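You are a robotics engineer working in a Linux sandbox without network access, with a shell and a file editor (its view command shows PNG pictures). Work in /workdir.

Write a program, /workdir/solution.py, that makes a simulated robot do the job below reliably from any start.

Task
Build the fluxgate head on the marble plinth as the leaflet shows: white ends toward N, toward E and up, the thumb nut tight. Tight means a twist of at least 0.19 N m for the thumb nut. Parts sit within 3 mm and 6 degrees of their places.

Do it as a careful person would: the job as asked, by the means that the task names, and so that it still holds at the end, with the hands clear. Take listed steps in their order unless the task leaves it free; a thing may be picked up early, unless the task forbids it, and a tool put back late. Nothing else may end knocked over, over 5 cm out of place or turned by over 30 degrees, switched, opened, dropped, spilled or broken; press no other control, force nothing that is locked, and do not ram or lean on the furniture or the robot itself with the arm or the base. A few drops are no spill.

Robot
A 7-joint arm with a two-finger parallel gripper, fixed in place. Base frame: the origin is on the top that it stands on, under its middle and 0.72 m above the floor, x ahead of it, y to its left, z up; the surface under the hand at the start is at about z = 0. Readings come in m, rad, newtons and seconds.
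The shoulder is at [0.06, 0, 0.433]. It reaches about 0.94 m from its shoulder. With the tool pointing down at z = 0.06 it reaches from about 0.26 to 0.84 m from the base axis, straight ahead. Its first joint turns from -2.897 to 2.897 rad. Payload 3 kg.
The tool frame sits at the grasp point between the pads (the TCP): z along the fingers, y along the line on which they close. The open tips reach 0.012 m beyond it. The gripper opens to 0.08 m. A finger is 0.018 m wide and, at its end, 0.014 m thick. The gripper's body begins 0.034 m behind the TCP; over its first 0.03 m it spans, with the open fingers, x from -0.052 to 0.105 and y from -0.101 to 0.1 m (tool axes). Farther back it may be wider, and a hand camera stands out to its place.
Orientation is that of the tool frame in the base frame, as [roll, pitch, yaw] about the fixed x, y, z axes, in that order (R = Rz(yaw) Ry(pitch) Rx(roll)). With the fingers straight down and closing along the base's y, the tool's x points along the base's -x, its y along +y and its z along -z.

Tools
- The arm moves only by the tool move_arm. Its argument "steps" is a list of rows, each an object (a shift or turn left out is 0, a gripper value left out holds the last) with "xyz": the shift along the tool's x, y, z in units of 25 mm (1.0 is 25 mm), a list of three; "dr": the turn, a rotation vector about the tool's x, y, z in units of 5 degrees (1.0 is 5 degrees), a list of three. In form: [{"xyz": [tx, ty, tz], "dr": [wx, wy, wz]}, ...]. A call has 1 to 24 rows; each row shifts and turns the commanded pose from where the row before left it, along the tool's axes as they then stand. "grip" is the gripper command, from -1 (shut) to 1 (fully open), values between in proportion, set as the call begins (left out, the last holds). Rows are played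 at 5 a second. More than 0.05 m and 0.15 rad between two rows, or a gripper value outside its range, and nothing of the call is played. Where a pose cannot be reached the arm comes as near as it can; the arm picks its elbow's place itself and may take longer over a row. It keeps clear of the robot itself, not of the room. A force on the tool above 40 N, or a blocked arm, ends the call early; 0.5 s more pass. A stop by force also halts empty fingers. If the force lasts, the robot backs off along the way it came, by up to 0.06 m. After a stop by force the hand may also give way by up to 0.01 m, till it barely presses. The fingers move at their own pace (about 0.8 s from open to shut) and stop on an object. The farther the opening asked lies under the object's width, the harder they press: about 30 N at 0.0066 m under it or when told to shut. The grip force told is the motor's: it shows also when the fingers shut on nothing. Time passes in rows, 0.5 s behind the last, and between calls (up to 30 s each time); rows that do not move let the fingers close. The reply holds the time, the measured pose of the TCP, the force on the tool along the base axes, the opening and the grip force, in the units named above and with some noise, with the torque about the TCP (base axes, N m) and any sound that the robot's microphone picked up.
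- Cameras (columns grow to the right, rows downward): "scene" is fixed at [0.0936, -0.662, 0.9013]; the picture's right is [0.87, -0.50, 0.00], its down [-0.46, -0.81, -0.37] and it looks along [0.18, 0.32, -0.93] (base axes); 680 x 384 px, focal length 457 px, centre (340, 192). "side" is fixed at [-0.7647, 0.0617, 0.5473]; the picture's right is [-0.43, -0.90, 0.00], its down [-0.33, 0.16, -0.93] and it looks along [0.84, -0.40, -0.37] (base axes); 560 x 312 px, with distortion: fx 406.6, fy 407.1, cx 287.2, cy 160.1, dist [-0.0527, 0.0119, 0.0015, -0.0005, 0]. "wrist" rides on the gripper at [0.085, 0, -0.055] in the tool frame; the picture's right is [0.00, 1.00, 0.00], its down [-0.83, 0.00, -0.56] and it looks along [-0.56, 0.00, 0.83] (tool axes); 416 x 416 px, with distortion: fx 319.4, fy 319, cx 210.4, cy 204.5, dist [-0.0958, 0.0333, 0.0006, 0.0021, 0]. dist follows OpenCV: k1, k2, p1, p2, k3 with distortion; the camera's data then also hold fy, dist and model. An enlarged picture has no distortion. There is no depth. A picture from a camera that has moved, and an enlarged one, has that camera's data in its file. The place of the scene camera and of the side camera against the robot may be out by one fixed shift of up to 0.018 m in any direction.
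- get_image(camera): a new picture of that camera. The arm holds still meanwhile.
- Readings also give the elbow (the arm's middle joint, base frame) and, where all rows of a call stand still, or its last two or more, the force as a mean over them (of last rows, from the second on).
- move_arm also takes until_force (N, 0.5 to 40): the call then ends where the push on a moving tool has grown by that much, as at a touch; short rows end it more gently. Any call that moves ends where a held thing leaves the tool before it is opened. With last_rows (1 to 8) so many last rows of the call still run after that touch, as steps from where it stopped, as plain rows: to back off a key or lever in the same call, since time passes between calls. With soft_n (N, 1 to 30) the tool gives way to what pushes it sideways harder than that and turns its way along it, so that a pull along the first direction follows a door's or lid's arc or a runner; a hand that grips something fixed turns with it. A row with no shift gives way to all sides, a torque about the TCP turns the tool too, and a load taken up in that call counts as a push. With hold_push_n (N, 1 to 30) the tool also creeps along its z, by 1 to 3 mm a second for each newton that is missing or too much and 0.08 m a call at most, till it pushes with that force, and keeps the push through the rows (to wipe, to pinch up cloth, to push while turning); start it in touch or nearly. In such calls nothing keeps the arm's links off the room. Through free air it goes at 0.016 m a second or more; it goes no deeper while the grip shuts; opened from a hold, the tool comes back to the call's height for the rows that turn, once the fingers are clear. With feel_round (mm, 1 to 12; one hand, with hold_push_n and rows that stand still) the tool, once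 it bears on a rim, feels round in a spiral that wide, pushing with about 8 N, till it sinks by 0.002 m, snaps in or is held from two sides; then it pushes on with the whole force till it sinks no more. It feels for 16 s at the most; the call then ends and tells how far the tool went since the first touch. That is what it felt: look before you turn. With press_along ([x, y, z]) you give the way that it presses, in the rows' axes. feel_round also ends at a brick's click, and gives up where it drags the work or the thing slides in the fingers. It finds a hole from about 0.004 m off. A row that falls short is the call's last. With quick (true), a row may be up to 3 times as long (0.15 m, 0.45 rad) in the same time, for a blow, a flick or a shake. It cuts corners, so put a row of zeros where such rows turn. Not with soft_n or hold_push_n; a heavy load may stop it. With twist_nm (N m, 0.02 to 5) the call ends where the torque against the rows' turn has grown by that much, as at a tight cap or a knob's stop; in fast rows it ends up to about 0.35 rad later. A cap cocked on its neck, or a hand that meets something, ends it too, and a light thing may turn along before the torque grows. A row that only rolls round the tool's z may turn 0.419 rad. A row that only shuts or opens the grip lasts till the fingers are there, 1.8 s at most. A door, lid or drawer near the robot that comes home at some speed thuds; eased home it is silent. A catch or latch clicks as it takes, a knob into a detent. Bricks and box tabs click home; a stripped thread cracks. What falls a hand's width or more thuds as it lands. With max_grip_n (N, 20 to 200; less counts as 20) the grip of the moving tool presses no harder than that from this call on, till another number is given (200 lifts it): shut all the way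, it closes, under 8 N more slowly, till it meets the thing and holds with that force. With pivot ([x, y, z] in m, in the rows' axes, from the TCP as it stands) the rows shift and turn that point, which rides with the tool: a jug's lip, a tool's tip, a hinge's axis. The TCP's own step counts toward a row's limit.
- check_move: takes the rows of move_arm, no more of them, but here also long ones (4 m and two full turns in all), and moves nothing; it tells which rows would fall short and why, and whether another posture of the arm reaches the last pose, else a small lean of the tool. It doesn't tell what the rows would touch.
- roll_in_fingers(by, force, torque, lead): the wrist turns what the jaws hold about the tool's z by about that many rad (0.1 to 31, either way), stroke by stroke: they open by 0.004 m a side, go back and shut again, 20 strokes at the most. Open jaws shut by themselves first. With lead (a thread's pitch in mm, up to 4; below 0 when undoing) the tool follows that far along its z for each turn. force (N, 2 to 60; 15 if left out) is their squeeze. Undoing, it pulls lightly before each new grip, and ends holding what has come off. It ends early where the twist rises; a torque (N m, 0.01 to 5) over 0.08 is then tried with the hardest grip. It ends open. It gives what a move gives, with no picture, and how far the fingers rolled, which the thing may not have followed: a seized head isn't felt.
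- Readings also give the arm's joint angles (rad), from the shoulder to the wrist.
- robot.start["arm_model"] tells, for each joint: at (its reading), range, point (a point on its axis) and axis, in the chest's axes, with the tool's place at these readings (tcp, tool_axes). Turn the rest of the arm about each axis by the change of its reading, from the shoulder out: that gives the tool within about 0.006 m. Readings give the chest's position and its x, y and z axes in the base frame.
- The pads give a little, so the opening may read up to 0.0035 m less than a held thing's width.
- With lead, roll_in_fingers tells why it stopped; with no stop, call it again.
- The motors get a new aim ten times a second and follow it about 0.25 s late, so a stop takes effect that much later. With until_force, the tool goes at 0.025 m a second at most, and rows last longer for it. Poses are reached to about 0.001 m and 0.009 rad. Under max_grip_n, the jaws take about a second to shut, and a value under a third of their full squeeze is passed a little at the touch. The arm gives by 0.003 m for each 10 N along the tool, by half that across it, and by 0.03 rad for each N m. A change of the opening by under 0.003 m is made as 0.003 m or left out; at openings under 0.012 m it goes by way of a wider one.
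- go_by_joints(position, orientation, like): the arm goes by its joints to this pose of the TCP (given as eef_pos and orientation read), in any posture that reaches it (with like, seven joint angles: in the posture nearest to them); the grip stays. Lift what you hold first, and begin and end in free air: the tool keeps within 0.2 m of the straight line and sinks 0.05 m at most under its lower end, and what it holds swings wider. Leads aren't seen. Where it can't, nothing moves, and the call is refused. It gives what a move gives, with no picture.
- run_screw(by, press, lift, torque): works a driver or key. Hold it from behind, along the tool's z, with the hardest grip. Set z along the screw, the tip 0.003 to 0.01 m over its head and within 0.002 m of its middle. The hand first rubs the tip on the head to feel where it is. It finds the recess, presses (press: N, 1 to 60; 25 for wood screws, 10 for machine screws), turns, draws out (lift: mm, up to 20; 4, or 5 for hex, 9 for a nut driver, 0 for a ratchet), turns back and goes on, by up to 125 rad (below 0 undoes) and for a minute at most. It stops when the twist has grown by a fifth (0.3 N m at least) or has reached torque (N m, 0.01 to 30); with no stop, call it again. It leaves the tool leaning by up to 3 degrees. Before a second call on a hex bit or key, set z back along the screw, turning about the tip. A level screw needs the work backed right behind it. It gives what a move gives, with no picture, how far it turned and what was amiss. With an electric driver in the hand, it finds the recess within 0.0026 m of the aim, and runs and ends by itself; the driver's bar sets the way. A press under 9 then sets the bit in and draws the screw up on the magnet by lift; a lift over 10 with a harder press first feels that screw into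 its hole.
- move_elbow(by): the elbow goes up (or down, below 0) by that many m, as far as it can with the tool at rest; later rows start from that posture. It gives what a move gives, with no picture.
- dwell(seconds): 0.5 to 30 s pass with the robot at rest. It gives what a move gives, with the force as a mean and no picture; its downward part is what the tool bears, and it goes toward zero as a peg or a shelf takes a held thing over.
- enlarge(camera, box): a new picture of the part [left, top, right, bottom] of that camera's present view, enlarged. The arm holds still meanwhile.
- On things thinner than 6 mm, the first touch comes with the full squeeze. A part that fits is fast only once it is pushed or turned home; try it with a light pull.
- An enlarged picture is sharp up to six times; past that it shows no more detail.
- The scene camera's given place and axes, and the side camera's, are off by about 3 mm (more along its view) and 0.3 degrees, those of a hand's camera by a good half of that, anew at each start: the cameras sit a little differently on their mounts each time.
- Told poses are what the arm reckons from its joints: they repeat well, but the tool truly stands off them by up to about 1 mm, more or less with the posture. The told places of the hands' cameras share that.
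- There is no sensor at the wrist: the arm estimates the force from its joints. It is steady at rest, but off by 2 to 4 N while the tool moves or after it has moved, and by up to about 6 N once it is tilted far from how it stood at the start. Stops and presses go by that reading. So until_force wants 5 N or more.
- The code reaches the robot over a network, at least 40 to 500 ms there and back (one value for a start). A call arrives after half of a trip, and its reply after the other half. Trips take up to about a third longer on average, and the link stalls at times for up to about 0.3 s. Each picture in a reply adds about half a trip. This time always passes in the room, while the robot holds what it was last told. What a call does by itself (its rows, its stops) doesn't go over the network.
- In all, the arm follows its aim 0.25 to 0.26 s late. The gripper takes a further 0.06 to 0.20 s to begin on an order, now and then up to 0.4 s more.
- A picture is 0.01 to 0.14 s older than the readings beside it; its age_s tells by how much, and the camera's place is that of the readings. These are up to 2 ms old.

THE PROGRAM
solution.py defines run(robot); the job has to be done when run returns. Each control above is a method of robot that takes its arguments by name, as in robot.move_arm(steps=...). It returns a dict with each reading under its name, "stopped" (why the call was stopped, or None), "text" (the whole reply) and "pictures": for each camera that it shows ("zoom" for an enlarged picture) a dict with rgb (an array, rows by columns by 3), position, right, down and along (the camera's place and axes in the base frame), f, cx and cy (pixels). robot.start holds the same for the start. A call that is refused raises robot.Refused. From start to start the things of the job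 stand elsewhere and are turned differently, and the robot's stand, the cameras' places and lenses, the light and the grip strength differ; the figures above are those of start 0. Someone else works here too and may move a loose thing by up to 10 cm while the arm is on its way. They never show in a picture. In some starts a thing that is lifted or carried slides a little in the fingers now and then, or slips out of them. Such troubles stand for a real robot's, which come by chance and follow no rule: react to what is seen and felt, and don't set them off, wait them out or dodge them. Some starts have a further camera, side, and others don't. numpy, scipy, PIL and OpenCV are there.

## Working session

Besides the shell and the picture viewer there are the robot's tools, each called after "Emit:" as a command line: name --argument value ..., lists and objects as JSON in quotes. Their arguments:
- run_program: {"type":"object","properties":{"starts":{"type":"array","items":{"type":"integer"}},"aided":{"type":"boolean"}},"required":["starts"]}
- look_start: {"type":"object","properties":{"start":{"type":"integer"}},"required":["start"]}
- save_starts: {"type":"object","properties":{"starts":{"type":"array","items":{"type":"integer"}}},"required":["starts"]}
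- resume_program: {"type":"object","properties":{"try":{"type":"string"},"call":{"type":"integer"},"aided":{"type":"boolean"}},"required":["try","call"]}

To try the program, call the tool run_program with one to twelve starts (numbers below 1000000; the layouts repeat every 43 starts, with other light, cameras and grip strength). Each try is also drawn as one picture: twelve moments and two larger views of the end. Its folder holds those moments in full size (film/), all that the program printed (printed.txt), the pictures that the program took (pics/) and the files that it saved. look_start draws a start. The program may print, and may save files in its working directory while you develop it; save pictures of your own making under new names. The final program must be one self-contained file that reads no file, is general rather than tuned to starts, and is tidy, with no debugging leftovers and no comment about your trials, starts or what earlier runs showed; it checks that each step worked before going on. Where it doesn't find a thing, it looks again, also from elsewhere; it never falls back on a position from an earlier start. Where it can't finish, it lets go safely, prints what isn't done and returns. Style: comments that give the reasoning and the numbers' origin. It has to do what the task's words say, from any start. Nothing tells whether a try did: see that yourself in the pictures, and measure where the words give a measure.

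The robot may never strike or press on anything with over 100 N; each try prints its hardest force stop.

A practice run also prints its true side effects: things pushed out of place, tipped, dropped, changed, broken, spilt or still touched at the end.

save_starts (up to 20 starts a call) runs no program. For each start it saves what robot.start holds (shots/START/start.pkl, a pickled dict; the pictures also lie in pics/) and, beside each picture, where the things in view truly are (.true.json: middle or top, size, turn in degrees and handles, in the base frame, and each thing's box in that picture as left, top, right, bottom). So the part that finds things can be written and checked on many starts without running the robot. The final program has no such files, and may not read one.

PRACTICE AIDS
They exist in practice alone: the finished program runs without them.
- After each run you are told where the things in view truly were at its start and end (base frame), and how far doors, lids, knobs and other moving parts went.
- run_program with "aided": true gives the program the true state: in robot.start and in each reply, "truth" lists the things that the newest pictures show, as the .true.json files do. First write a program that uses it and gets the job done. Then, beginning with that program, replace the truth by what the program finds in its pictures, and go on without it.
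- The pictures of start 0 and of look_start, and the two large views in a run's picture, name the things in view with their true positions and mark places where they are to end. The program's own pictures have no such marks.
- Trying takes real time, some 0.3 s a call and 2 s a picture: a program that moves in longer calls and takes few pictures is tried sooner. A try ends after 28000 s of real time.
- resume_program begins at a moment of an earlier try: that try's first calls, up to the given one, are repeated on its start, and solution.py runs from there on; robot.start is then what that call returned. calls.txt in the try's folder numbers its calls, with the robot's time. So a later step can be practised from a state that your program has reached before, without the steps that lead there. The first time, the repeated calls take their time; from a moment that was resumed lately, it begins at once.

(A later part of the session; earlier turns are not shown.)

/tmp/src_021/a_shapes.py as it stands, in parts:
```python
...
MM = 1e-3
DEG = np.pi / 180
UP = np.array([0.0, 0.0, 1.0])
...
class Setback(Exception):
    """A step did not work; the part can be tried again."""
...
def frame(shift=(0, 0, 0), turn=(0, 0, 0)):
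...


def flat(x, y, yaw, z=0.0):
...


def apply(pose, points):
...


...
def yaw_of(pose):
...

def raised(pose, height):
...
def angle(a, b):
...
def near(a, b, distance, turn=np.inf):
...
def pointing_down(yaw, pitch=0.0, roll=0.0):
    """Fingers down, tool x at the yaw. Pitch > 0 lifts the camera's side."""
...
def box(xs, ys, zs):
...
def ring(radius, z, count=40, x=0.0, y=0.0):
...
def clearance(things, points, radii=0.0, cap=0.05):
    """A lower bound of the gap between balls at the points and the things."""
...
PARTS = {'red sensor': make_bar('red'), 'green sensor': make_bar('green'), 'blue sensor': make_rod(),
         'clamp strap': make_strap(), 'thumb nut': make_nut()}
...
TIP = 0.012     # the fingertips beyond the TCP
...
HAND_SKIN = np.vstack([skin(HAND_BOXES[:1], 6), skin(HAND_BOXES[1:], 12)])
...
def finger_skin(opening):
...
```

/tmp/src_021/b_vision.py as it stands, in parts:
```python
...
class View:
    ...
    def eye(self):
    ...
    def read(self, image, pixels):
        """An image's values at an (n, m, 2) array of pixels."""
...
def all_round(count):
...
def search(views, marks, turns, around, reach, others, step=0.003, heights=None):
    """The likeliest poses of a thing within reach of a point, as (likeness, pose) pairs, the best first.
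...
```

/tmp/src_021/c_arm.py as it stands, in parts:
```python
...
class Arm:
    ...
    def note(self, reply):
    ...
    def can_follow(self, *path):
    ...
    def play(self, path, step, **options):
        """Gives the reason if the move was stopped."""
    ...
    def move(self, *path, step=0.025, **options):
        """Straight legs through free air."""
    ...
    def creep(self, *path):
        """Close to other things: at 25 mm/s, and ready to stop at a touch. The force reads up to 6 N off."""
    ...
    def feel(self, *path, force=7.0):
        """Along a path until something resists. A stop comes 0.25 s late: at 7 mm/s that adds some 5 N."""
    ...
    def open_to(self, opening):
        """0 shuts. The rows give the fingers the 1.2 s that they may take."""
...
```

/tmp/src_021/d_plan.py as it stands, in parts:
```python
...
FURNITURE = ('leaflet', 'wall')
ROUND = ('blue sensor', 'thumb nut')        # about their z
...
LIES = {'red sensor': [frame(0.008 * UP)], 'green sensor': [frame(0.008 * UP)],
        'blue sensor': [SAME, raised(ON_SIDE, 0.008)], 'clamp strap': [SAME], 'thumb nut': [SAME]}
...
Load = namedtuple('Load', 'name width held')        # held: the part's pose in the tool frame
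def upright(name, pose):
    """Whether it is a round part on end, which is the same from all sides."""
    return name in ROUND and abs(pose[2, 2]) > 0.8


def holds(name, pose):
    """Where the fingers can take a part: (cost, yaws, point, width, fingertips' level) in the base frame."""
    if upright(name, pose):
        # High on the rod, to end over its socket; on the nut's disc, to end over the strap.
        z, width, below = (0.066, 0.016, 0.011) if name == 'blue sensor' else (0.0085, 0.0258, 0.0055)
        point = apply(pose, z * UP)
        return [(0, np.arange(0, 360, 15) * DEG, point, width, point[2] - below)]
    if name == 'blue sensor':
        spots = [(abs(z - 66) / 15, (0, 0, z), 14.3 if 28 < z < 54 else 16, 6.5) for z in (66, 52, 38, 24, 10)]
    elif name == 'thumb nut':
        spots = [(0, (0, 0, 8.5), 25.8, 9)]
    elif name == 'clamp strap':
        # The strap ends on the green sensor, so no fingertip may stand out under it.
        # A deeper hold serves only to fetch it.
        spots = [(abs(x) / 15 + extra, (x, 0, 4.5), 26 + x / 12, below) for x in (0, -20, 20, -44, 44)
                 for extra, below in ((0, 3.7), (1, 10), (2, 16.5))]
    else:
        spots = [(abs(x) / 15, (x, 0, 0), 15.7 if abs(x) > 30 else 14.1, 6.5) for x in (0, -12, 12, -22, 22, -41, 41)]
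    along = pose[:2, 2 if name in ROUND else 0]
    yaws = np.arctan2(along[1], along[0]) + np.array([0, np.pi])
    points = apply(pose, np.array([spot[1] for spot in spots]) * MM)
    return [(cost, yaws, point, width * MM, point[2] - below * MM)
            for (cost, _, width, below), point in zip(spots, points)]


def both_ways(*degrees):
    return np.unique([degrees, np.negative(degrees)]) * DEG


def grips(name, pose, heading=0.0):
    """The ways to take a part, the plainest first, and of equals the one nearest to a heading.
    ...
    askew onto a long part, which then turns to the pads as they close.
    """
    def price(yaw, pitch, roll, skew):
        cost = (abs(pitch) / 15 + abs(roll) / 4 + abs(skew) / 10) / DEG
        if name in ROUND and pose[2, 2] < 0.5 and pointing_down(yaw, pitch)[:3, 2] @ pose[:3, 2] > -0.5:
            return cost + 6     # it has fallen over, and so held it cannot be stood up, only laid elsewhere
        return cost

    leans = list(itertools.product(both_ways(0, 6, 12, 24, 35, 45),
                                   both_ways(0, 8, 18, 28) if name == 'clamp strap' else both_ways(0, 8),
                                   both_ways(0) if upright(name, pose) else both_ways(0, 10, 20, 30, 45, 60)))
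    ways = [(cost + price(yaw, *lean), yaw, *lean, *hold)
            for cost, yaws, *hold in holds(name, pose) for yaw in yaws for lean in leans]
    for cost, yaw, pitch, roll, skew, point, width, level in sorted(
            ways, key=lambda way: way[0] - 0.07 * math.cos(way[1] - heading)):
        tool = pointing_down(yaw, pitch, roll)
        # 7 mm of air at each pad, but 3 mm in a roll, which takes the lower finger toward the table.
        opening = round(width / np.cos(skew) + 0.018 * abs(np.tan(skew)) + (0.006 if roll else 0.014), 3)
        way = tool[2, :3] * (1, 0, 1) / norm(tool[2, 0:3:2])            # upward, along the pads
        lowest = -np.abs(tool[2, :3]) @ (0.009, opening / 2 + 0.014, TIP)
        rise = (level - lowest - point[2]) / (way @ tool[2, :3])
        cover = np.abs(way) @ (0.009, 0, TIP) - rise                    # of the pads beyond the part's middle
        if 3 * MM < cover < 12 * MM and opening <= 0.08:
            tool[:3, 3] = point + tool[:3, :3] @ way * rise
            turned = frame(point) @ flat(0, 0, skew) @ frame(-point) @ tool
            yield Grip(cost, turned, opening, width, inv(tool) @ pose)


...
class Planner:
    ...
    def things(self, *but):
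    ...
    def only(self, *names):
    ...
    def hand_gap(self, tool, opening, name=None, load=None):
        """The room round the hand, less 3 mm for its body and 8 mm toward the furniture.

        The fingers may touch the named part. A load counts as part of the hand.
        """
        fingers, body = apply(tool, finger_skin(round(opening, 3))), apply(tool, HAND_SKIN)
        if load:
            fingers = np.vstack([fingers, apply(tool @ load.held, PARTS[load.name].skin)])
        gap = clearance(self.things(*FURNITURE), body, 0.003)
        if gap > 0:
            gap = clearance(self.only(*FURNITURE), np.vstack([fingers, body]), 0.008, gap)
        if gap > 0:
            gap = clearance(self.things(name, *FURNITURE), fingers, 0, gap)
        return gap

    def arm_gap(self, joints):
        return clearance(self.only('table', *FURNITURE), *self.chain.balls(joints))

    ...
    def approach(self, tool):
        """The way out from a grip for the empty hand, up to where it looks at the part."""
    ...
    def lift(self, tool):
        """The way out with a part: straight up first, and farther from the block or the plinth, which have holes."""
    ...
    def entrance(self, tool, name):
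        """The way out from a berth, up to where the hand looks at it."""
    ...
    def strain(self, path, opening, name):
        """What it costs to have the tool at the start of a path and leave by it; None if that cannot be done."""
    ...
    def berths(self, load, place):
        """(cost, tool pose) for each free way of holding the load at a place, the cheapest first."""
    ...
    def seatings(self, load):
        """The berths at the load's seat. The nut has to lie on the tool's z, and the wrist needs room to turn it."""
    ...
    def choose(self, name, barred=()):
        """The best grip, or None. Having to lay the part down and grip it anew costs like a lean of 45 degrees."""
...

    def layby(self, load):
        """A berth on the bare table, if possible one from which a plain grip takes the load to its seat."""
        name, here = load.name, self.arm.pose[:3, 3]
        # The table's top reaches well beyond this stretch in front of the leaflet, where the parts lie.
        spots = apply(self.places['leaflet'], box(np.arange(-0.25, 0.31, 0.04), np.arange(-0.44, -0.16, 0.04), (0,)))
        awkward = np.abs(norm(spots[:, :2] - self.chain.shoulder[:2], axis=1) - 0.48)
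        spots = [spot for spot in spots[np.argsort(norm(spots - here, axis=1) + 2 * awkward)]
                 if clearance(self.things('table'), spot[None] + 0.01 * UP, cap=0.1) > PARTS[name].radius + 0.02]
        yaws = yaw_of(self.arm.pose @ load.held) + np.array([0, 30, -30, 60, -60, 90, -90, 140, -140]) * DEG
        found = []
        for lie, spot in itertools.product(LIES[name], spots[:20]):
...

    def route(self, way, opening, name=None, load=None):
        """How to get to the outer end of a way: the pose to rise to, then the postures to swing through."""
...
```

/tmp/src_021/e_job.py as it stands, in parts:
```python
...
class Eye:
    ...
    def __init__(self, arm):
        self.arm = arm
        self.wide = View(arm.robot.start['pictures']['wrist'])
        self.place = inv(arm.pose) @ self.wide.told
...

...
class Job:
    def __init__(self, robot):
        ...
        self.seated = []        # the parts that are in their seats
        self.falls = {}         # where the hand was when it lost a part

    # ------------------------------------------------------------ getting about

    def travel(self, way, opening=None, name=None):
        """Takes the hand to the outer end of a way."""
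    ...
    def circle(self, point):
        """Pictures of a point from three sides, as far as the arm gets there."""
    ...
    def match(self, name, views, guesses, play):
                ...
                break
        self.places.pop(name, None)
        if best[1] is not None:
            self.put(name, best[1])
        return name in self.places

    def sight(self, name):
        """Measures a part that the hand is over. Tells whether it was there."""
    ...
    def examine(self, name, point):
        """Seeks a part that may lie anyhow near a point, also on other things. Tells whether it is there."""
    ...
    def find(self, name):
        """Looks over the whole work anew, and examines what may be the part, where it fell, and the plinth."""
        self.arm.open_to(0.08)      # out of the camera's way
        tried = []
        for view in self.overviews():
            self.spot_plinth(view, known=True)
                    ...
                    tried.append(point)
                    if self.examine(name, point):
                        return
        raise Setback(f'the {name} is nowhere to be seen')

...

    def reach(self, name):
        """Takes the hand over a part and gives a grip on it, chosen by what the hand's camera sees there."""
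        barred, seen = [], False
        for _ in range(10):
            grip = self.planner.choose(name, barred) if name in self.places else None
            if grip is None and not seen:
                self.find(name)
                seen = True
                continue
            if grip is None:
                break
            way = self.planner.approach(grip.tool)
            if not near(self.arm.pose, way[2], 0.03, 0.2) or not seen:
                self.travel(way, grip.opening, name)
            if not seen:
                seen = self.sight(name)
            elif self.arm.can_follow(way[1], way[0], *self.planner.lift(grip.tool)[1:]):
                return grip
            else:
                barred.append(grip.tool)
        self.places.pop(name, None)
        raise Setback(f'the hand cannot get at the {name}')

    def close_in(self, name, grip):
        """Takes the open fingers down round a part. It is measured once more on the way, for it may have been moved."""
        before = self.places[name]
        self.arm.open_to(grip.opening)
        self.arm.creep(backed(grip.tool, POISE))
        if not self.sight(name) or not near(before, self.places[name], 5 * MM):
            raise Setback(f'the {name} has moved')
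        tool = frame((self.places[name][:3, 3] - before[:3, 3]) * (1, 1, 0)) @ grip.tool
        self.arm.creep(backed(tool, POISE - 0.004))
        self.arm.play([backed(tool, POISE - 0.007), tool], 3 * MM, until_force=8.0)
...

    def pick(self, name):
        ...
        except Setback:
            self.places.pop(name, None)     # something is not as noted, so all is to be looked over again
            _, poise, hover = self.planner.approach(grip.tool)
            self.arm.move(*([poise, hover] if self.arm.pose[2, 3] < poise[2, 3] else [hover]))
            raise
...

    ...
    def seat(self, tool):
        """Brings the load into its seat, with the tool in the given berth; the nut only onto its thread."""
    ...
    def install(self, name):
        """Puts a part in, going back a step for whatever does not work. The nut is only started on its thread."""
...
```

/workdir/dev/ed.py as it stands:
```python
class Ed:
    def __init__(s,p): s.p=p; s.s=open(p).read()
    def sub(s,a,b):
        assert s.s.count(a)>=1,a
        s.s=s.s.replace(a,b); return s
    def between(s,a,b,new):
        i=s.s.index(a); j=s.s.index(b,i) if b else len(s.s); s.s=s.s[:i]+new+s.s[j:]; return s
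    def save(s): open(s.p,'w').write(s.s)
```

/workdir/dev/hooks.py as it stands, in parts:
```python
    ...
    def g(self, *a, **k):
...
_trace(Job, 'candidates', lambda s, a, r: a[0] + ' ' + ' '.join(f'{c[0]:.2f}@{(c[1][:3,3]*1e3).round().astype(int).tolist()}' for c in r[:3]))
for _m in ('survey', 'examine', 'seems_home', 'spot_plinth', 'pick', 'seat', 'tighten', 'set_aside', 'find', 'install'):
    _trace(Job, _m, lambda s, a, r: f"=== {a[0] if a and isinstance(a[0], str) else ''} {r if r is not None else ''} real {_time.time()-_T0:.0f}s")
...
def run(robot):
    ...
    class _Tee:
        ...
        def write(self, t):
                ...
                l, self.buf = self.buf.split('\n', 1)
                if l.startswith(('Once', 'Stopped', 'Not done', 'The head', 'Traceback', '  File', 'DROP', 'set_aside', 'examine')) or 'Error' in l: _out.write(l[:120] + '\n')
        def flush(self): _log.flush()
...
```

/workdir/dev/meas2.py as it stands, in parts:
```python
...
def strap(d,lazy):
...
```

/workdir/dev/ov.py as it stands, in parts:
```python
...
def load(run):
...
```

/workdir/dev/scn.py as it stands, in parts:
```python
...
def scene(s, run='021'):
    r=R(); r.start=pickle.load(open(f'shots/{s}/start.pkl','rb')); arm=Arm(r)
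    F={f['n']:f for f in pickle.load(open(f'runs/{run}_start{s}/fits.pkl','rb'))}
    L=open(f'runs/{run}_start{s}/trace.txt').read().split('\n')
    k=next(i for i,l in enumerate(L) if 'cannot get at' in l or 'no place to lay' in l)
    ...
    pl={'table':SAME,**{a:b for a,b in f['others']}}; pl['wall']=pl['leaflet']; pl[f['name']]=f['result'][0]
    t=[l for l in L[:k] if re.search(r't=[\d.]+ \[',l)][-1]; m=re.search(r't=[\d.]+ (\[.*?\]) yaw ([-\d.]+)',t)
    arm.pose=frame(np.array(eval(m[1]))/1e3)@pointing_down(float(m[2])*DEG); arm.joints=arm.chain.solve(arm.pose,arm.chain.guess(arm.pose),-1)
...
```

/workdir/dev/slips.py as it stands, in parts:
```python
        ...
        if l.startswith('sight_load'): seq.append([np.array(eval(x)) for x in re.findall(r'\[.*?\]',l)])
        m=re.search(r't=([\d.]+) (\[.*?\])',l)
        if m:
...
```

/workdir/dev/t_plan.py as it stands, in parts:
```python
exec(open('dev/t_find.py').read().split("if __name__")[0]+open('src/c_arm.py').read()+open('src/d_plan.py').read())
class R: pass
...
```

View /workdir/pics/v.png

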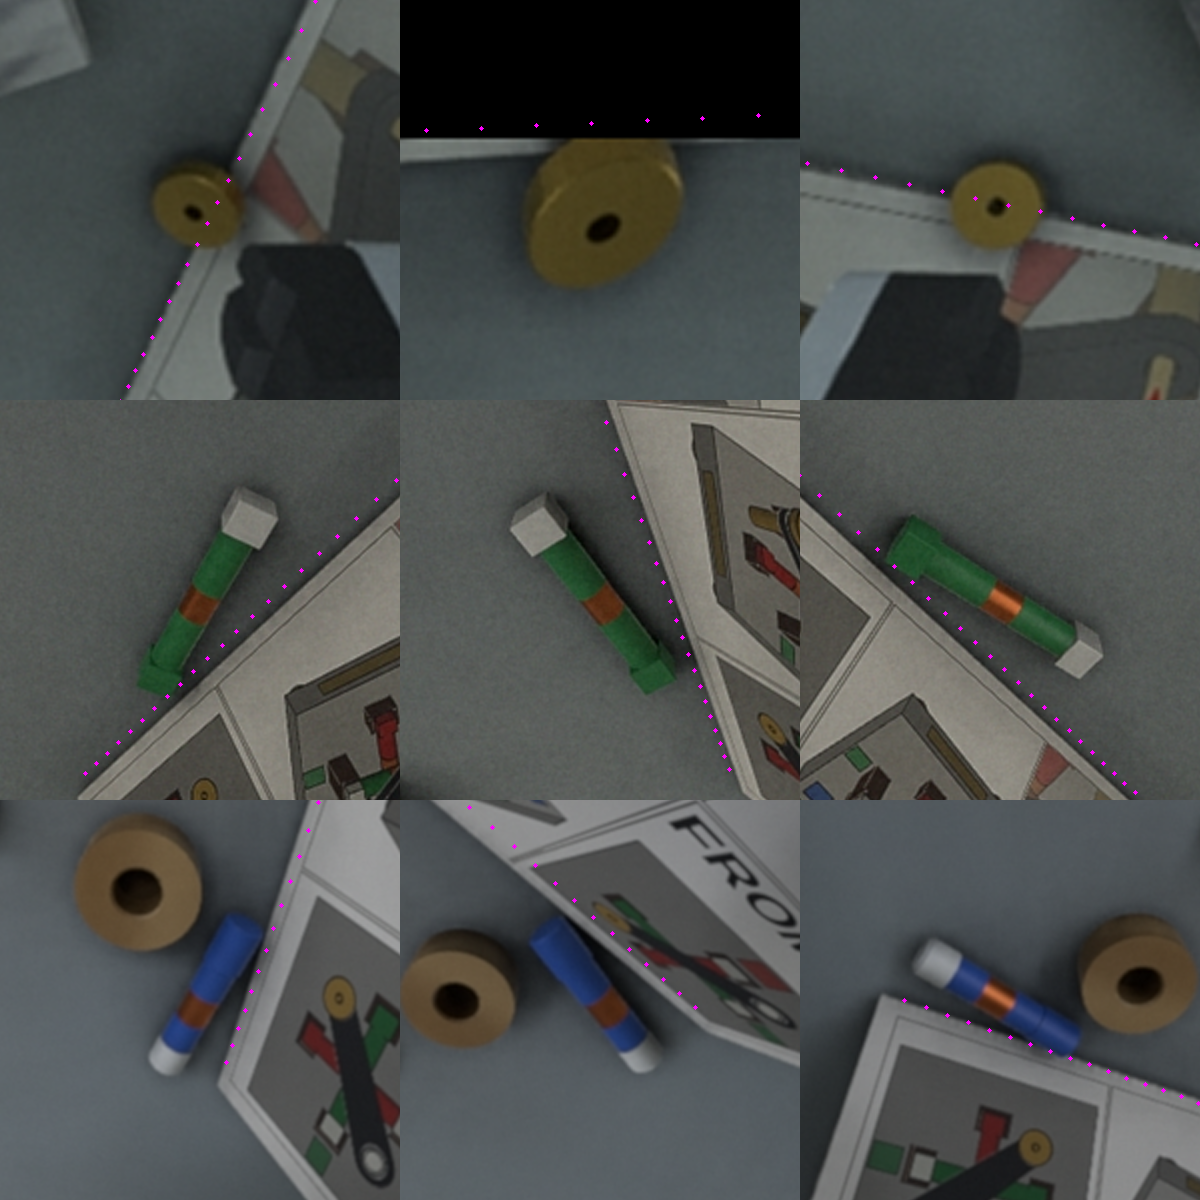

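```bash
cd /workdir; cat > /tmp/e1.py <<'E'
import sys; sys.path.insert(0,'dev')
from ed import Ed
e=Ed('src/d_plan.py')
e.sub("abs(pose[2, 2]) > 0.8","abs(pose[2, 2]) > 0.95")
e.between("def holds(name, pose):","def both_ways",'''def holds(name, pose):
    """Where the fingers can take a part: (cost, yaws, point, width, fingertips' level) in the base frame."""
    if upright(name, pose):
        # High on the rod, to end over its socket; on the nut's disc, to end over the strap.
        spots = [(0, (0, 0, 66), 16, 11) if name == 'blue sensor' else (0, (0, 0, 8.5), 25.8, 5.5)]
    elif name == 'blue sensor':
        spots = [(abs(z - 66) / 15, (0, 0, z), 14.3 if 28 < z < 54 else 16, 6.5) for z in (66, 52, 38, 24, 10)]
    elif name == 'thumb nut':
        spots = [(0, (0, 0, 8.5), 25.8, 9)]
    elif name == 'clamp strap':
        # The strap ends on the green sensor, so no fingertip may stand out under it.
        # A deeper hold serves only to fetch it.
        spots = [(abs(x) / 15 + extra, (x, 0, 4.5), 26 + x / 12, below) for x in (0, -20, 20, -44, 44)
                 for extra, below in ((0, 3.7), (1, 10), (2, 16.5))]
    else:
        spots = [(abs(x) / 15, (x, 0, 0), 15.7 if abs(x) > 30 else 14.1, 6.5) for x in (0, -12, 12, -22, 22, -41, 41)]
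    along = np.arctan2(*pose[1::-1, 2 if name in ROUND else 0])
    yaws = all_round(24) if upright(name, pose) else along + all_round(2)
    points = apply(pose, np.array([spot[1] for spot in spots]) * MM)
    bottom = apply(pose, PARTS[name].corners)[:, 2].min()
    found = [(cost, yaws, point, width * MM, point[2] - below * MM)
             for (cost, _, width, below), point in zip(spots, points)]
    if name == 'blue sensor' and abs(pose[2, 2]) < 0.05:        # by its ends, should it have rolled against something
        found += [(4, yaws + np.pi / 2, points[2] + apply(flat(0, 0, along), (0, aside * MM, 0)), 76 * MM, bottom + MM)
                  for aside in (0, 5, -5)]
    return [(*hold, max(level, min(bottom, 0.004) + MM)) for *hold, level in found]


''')
e.between("        if name in ROUND and pose[2, 2] < 0.5 and","        return cost\n",'''        if name in ROUND and pose[2, 2] < 0.95:     # it has fallen over, and the farther the hand can right it the better
            cost += angle(-pointing_down(yaw, pitch)[:3, 2], pose[:3, 2]) / (7 * DEG)
''')
e.sub('''    leans = list(itertools.product(both_ways(0, 6, 12, 24, 35, 45),
                                   both_ways(0, 8, 18, 28) if name == 'clamp strap' else both_ways(0, 8),
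                                   both_ways(0) if upright(name, pose) else both_ways(0, 10, 20, 30, 45, 60)))
''','''    lying_long = name != 'thumb nut' and not upright(name, pose)
    leans = list(itertools.product(both_ways(0, 6, 12, 24, 35, 45),
                                   both_ways(0, 8, 18, 28) if name == 'clamp strap' else both_ways(0, 8),
                                   both_ways(0, 10, 20, 30, 45, 60) if lying_long else both_ways(0)))
''')
e.sub('''        opening = round(width / np.cos(skew) + 0.018 * abs(np.tan(skew)) + (0.006 if roll else 0.014), 3)
''','''        span = width / np.cos(skew) + 0.018 * abs(np.tan(skew))
        opening = min(round(span + (0.006 if roll else 0.014), 3), 0.08)
''')
e.sub("if 3 * MM < cover < 12 * MM and opening <= 0.08:","if 3 * MM < cover < 12 * MM and span < 0.077:")
e.between('''        """The room round the hand, less''',"    def arm_gap",'''        """The room round the hand, less 3 mm for its body and 8 mm toward the furniture, which is known less well.

        The fingers come near things only by feel, and may touch the named part. A load counts as part of the hand.
        """
        fingers, body = apply(tool, finger_skin(round(opening, 3))), apply(tool, HAND_SKIN)
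        carried = apply(tool @ load.held, PARTS[load.name].skin) if load else np.empty((0, 3))
        gap = clearance(self.things(*FURNITURE), body, 0.003)
        if gap > 0:
            gap = clearance(self.only(*FURNITURE), np.vstack([carried, body]), 0.008, gap)
        if gap > 0:
            gap = clearance(self.things(name), np.vstack([carried, fingers]), 0, gap)
        return gap

''')
e.between("    def layby(self, load):","    def route(",'''    def drag(self, name):
        """A way to draw a part into the open under the shut fingertips: the tool's pose on it, and the shift."""
        pose, others = self.places[name], self.things(name, 'table')
        points = apply(pose, PARTS[name].skin)

        def room(shift):
            return clearance(others, points + shift + 0.002 * UP, cap=0.1)

        # A round part on its side rolls at half the fingertips' pace, and has left them behind after 24 mm.
        rolls = name in ROUND and not upright(name, pose)
        ways = [way for way in ring(1, 0, 16) if all(room(way * far) > min(room(0), 0.003) - MM for far in (0.015, 0.03))]
        for way in sorted(ways, key=lambda way: -room(way * 0.04))[:5]:
            shift = way * 0.024 / max(norm(np.cross(way, pose[:3, 2])) * rolls, 0.5)
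            for pitch, (_, _, point, *_), yaw in itertools.product(
                    np.array([0, 6, 12, 24]) * DEG, holds(name, pose), all_round(24)):
                top = points[norm((points - point)[:, :2], axis=1) < 0.015, 2].max()
                tool = pointing_down(yaw, -pitch)
                tool[:3, 3] = (*point[:2], top) - 0.003 * way - apply(tool, (0.009 * np.sign(pitch), 0, TIP))
                over = raised(tool, 0.004)      # the last bit is by feel
                if (self.strain(self.approach(over), 0, name) is not None
                        and self.strain([over, *self.approach(frame(shift) @ over)], 0, name) is not None):
                    return tool, shift
        raise Setback(f'the hand cannot get at the {name}')

    def layby(self, load):
        """A berth on the bare table, if possible one from which a plain grip takes the load to its seat."""
        name, here = load.name, self.arm.pose[:3, 3]
        # The table's top reaches well beyond this stretch in front of the leaflet, where the parts lie.
        spots = apply(self.places['leaflet'], box(np.arange(-0.25, 0.31, 0.04), np.arange(-0.44, -0.16, 0.04), (0,)))
        awkward = np.abs(norm(spots[:, :2] - self.chain.shoulder[:2], axis=1) - 0.48)
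        spots = [spot for spot in spots[np.argsort(norm(spots - here, axis=1) + 2 * awkward)]
                 if clearance(self.things('table'), spot[None] + 0.01 * UP, cap=0.1) > PARTS[name].radius + 0.02][:20]
        yaws = yaw_of(self.arm.pose @ load.held) + np.array([0, 30, -30, 60, -60, 90, -90, 140, -140]) * DEG
        found = []
        for lie, spot in itertools.product(LIES[name], spots):
            for yaw in yaws[:1] if upright(name, lie) else yaws:
                place = flat(*spot[:2], yaw) @ frame(-apply(lie, PARTS[name].middle) * (1, 1, 0)) @ lie
                # After a deep hold the fingertips reach the table first, and the part falls the last millimetres.
                tips = apply(place @ inv(load.held), finger_skin(round(load.width + 0.005, 3)))[:, 2].min()
                for _, tool in self.berths(load, raised(place, 0 if name in ROUND else max(0.0005 - tips, 0)))[:1]:
                    _, plainest = next(itertools.groupby(grips(name, place), key=lambda grip: grip.cost))
                    if any(self.strain(self.approach(grip.tool), grip.opening, name) is not None
                           and self.seatings(Load(name, grip.width, grip.held)) for grip in plainest):
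                        return tool
                    found.append(tool)
        return found[0] if found else self.tipping(load, spots)

    def tipping(self, load, spots):
        """A berth for a load that cannot be laid flat: as nearly upright as may be, to tip the rest by itself.

        Near the table the hand can turn through 75 degrees, so a nut that is upside down comes onto its edge first.
        """
        name, width, held = load
        points = np.vstack([apply(held, PARTS[name].corners), finger_skin(round(width + 0.005, 3))])
        pitches = sorted(np.arange(-45, 61, 3) * DEG, key=lambda pitch: -(pointing_down(0, pitch) @ held)[2, 2])
        yaws = yaw_of(self.arm.pose) + np.array([0, 45, -45, 90, -90, 135, -135, 180]) * DEG
        for pitch, spot, yaw in itertools.product(pitches, spots, yaws):
            tool = pointing_down(yaw, pitch)
            tool[:3, 3] = spot + UP * (0.0005 - apply(tool, points)[:, 2].min())
            if self.strain(self.entrance(tool, name), width + 0.005, name) is not None:
                return tool
        raise Setback(f'there is no place to lay the {name} down')

''')
e.save()
E
python /tmp/e1.py; cat > dev/t_scn.py <<'E'
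exec(open('dev/scn.py').read().split("if __name__")[0])
def show(g,pl,n): return f'c{g.cost:.1f} p{np.degrees(np.arcsin(g.tool[2,0])):.0f} r{np.degrees(np.arcsin(g.tool[2,1])):.0f} w{g.width*1e3:.0f} o{g.opening*1e3:.0f} at{(inv(g.held)[:3,3]*1e3).round()}'
for s in map(int,sys.argv[1:]):
    arm,pl,P,n=scene(s); t0=time.time(); g=P.choose(n); print(s,n,g and show(g,pl,n),f'{time.time()-t0:.0f}s'); t0=time.time()
    try:
        T,sh=P.drag(n); print('   drag',f'p{np.degrees(np.arcsin(T[2,0])):.0f}', (apply(inv(pl[n]),T[:3,3])*1e3).round(), 'shift in leaflet',(sh@pl['leaflet'][:3,:3]*1e3).round(),f'{time.time()-t0:.0f}s')
    except Setback as e: print('   ',e,f'{time.time()-t0:.0f}s')
    for _ in range(3):
        if not g: break
        L=Load(n,g.width,g.held)
        if P.seatings(L): print('   seatable'); break
        t0=time.time(); del pl[n]; arm.pose=P.lift(g.tool)[-1]; T=P.layby(L); q=T@g.held
        print(f'   lay p{np.degrees(np.arcsin(T[2,0])):.0f} tilt {np.degrees(np.arccos(q[2,2])):.0f} bottom {apply(q,PARTS[n].corners)[:,2].min()*1e3:.1f} {time.time()-t0:.0f}s')
        t=np.arccos(q[2,2]); goal=0 if t<1 else np.pi/2 if t<1.95 else np.pi
        ax=np.cross(UP,q[:3,2]); q=frame(q[:3,3])@frame(turn=ax/max(norm(ax),1e-9)*(goal-t))@frame(-q[:3,3])@q; pl[n]=raised(q,-apply(q,PARTS[n].corners)[:,2].min())
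        t0=time.time(); g=P.choose(n); print('   then',g and show(g,pl,n),f'{time.time()-t0:.0f}s')
E
(python dev/t_scn.py 44 49 54 > /tmp/a.txt 2>&1 &); python dev/t_scn.py 51 61; sleep 20; cat /tmp/a.txt
```

```text
51 thumb nut c5.4 p35 r-7 w26 o32 at[ 1. -4. 17.] 0s
   drag p-24 [  8. -14.  27.] shift in leaflet [  0. -27.  -0.] 0s
   lay p9 tilt 8 bottom 1.1 1s
   then c0.0 p0 r0 w26 o40 at[ 0.  0. 15.] 3s
   seatable
61 green sensor None 6s
   drag p0 [21. -3. 20.] shift in leaflet [ -1. -48.  -0.] 0s
```

```bash
cd /workdir; cat /tmp/a.txt; ps aux | grep t_scn | head -3
```

```text
44 thumb nut c23.0 p35 r0 w26 o40 at[ 0. -0. -3.] 7s
   drag p-12 [ -3.  -2. -14.] shift in leaflet [48. -3. -0.] 4s
   lay p-30 tilt 114 bottom 0.6 1s
   then c22.3 p45 r0 w26 o40 at[-0.  0. -3.] 2s
   lay p-30 tilt 105 bottom 0.6 1s
   then c10.2 p35 r0 w26 o40 at[-0.  6.  9.] 1s
   lay p-27 tilt 28 bottom 1.3 1s
   then c0.0 p0 r0 w26 o40 at[-0.  0. 15.] 2s
49 blue sensor c17.7 p-12 r0 w76 o80 at[-7. -4. 38.] 3s
   drag p0 [-20.   3.  63.] shift in leaflet [ 45. -17.  -0.] 0s
   lay p40 tilt 90 bottom 0.0 4s
   then c9.4 p45 r0 w16 o30 at[-6. -6. 66.] 1s
   seatable
54 red sensor c2.0 p0 r8 w14 o20 at[-0. -6.  7.] 10s
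    the hand cannot get at the red sensor 0s
   lay p0 tilt 41 bottom 1.7 0s
   then c0.0 p0 r0 w14 o28 at[0. 0. 6.] 1s
   seatable
agent     5785  0.0  0.0   4320  2588 ?        S    17:59   0:00 grep t_scn
```

```bash
cd /workdir; cat > /tmp/e2.py <<'E'
import sys; sys.path.insert(0,'dev')
from ed import Ed
e=Ed('src/d_plan.py'); e.sub("/ (7 * DEG)","/ (4 * DEG)"); e.save()
e=Ed('src/e_job.py')
e.sub("""        self.falls = {}         # where the hand was when it lost a part
""","""        self.falls = {}         # where the hand was when it lost a part
        self.barred = []        # the tool's poses in grips that did not work
""")
e.between("    def reach(self, name):","    def close_in(",'''    def reach(self, name):
        """Takes the hand over a part and gives a grip on it, chosen by what the hand's camera sees there."""
        seen = False
        for _ in range(12):
            grip = self.planner.choose(name, self.barred) if name in self.places else None
            if grip is None:
                seen = self.draw_out(name) if seen else self.find(name)
                continue
            way = self.planner.approach(grip.tool)
            if not near(self.arm.pose, way[2], 0.03, 0.2) or not seen:
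                self.travel(way, grip.opening, name)
            if not seen:
                seen = self.sight(name)
            elif self.arm.can_follow(way[1], way[0], *self.planner.lift(grip.tool)[1:]):
                return grip
            else:
                self.barred.append(grip.tool)
        raise Setback(f'the hand cannot get at the {name}')

    def draw_out(self, name):
        """Draws a part that the fingers cannot get round into the open. Tells whether it is seen there."""
        tool, shift = self.planner.drag(name)
        point = apply(self.places[name], PARTS[name].middle) + shift
        self.arm.open_to(0)
        self.travel(self.planner.approach(raised(tool, 0.004)), name=name)
        self.arm.creep(raised(tool, 0.007))
        if self.arm.feel(raised(tool, -0.005), force=6.0):
            self.arm.play([frame(shift) @ self.arm.pose], 3 * MM, hold_push_n=7)
        self.arm.move(*self.planner.approach(self.arm.pose)[1:], step=0.012)
        return self.examine(name, point)

''')
e.sub("""        self.places.pop(name, None)
        views = list(self.circle(point))
""","""        self.places.pop(name, None)
        self.arm.open_to(0.08)      # out of the camera's way
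        views = list(self.circle(point))
""")
e.sub("""        self.arm.open_to(0.08)      # out of the camera's way
        tried = []
""","""        tried = []
""")
e.sub("""                    if self.examine(name, point):
                        return
""","""                    if self.examine(name, point):
                        return True
""")
e.sub("""            self.places.pop(name, None)     # something is not as noted, so all is to be looked over again
""","""            self.places.pop(name, None)     # something is not as noted, so all is to be looked over again
            self.barred.append(grip.tool)
""")
e.save()
e=Ed('dev/hooks.py')
e.sub("for _m in ('survey',","for _m in ('draw_out', 'survey',").sub("'set_aside', 'examine')","'set_aside', 'examine', 'draw_out')")
e.save()
E
python /tmp/e2.py; cat > dev/mkresume.py <<'E'
"""mkresume.py RUN START...: writes dev/resume.py, which lets a resumed try go on from the recorded trouble scene"""
exec(open('dev/scn.py').read().split("if __name__")[0])
import base64,zlib
data={}
for s in map(int,sys.argv[2:]):
    run=sys.argv[1]
    arm,pl,P,n=scene(s,run); st=pickle.load(open(f'shots/{s}/start.pkl','rb'))
    mount=[f['result'][2] for f in pickle.load(open(f'runs/{run}_start{s}/fits.pkl','rb')) if f['result'][2] is not None][-1]
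    for p in st['pictures'].values(): p['rgb']=np.zeros_like(p['rgb'])
    L=open(f'runs/{run}_start{s}/trace.txt').read().split('\n')
    k=next(i for i,l in enumerate(L) if 'cannot get at' in l or 'no place to lay' in l)
    k=max(i for i in range(k) if L[i].startswith('examine'))
    m=re.search(r't=([\d.]+) (\[.*?\])',[l for l in L[:k] if re.search(r't=[\d.]+ \[',l)][-1]); t=float(m[1])
    call=max(int(l.split()[0]) for l in open(f'runs/{run}_start{s}/calls.txt') if float(l.split()[1])<=t+.05)
    data[s]=dict(start=st,places=pl,name=n,mount=mount,at=np.array(eval(m[2]))/1e3); print(f'{run}_start{s} call {call} {n}')
open('dev/resume.py','w').write(f'''
import base64, zlib
_data = _pickle.loads(zlib.decompress(base64.b64decode({base64.b64encode(zlib.compress(pickle.dumps(data)))!r})))
_d = [None]; _ji2 = Job.__init__
def _resumed(self, robot):
    now = robot.start; d = _d[0] = min(_data.values(), key=lambda d: norm(d['at'] - now['eef_pos']))
    robot.start = d['start']; _ji2(self, robot); self.arm.note({{'stopped': None, **now}})
    self.places.update(d['places']); self.eye.mount = d['mount']; names = list(PARTS); self.seated[:] = names[:names.index(d['name'])]
    self.falls[d['name']] = self.places.pop(d['name'])[:3, 3]
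def _build(self):
    self.install(_d[0]['name'])
Job.__init__ = _resumed; Job.build = _build
''')
E
python dev/mkresume.py 021 44 49 51 54 61 && ./build.sh dev/hooks.py dev/resume.py
```

```text
021_start44 call 346 thumb nut
021_start49 call 216 blue sensor
021_start51 call 475 thumb nut
021_start54 call 84 red sensor
021_start61 call 148 green sensor
```

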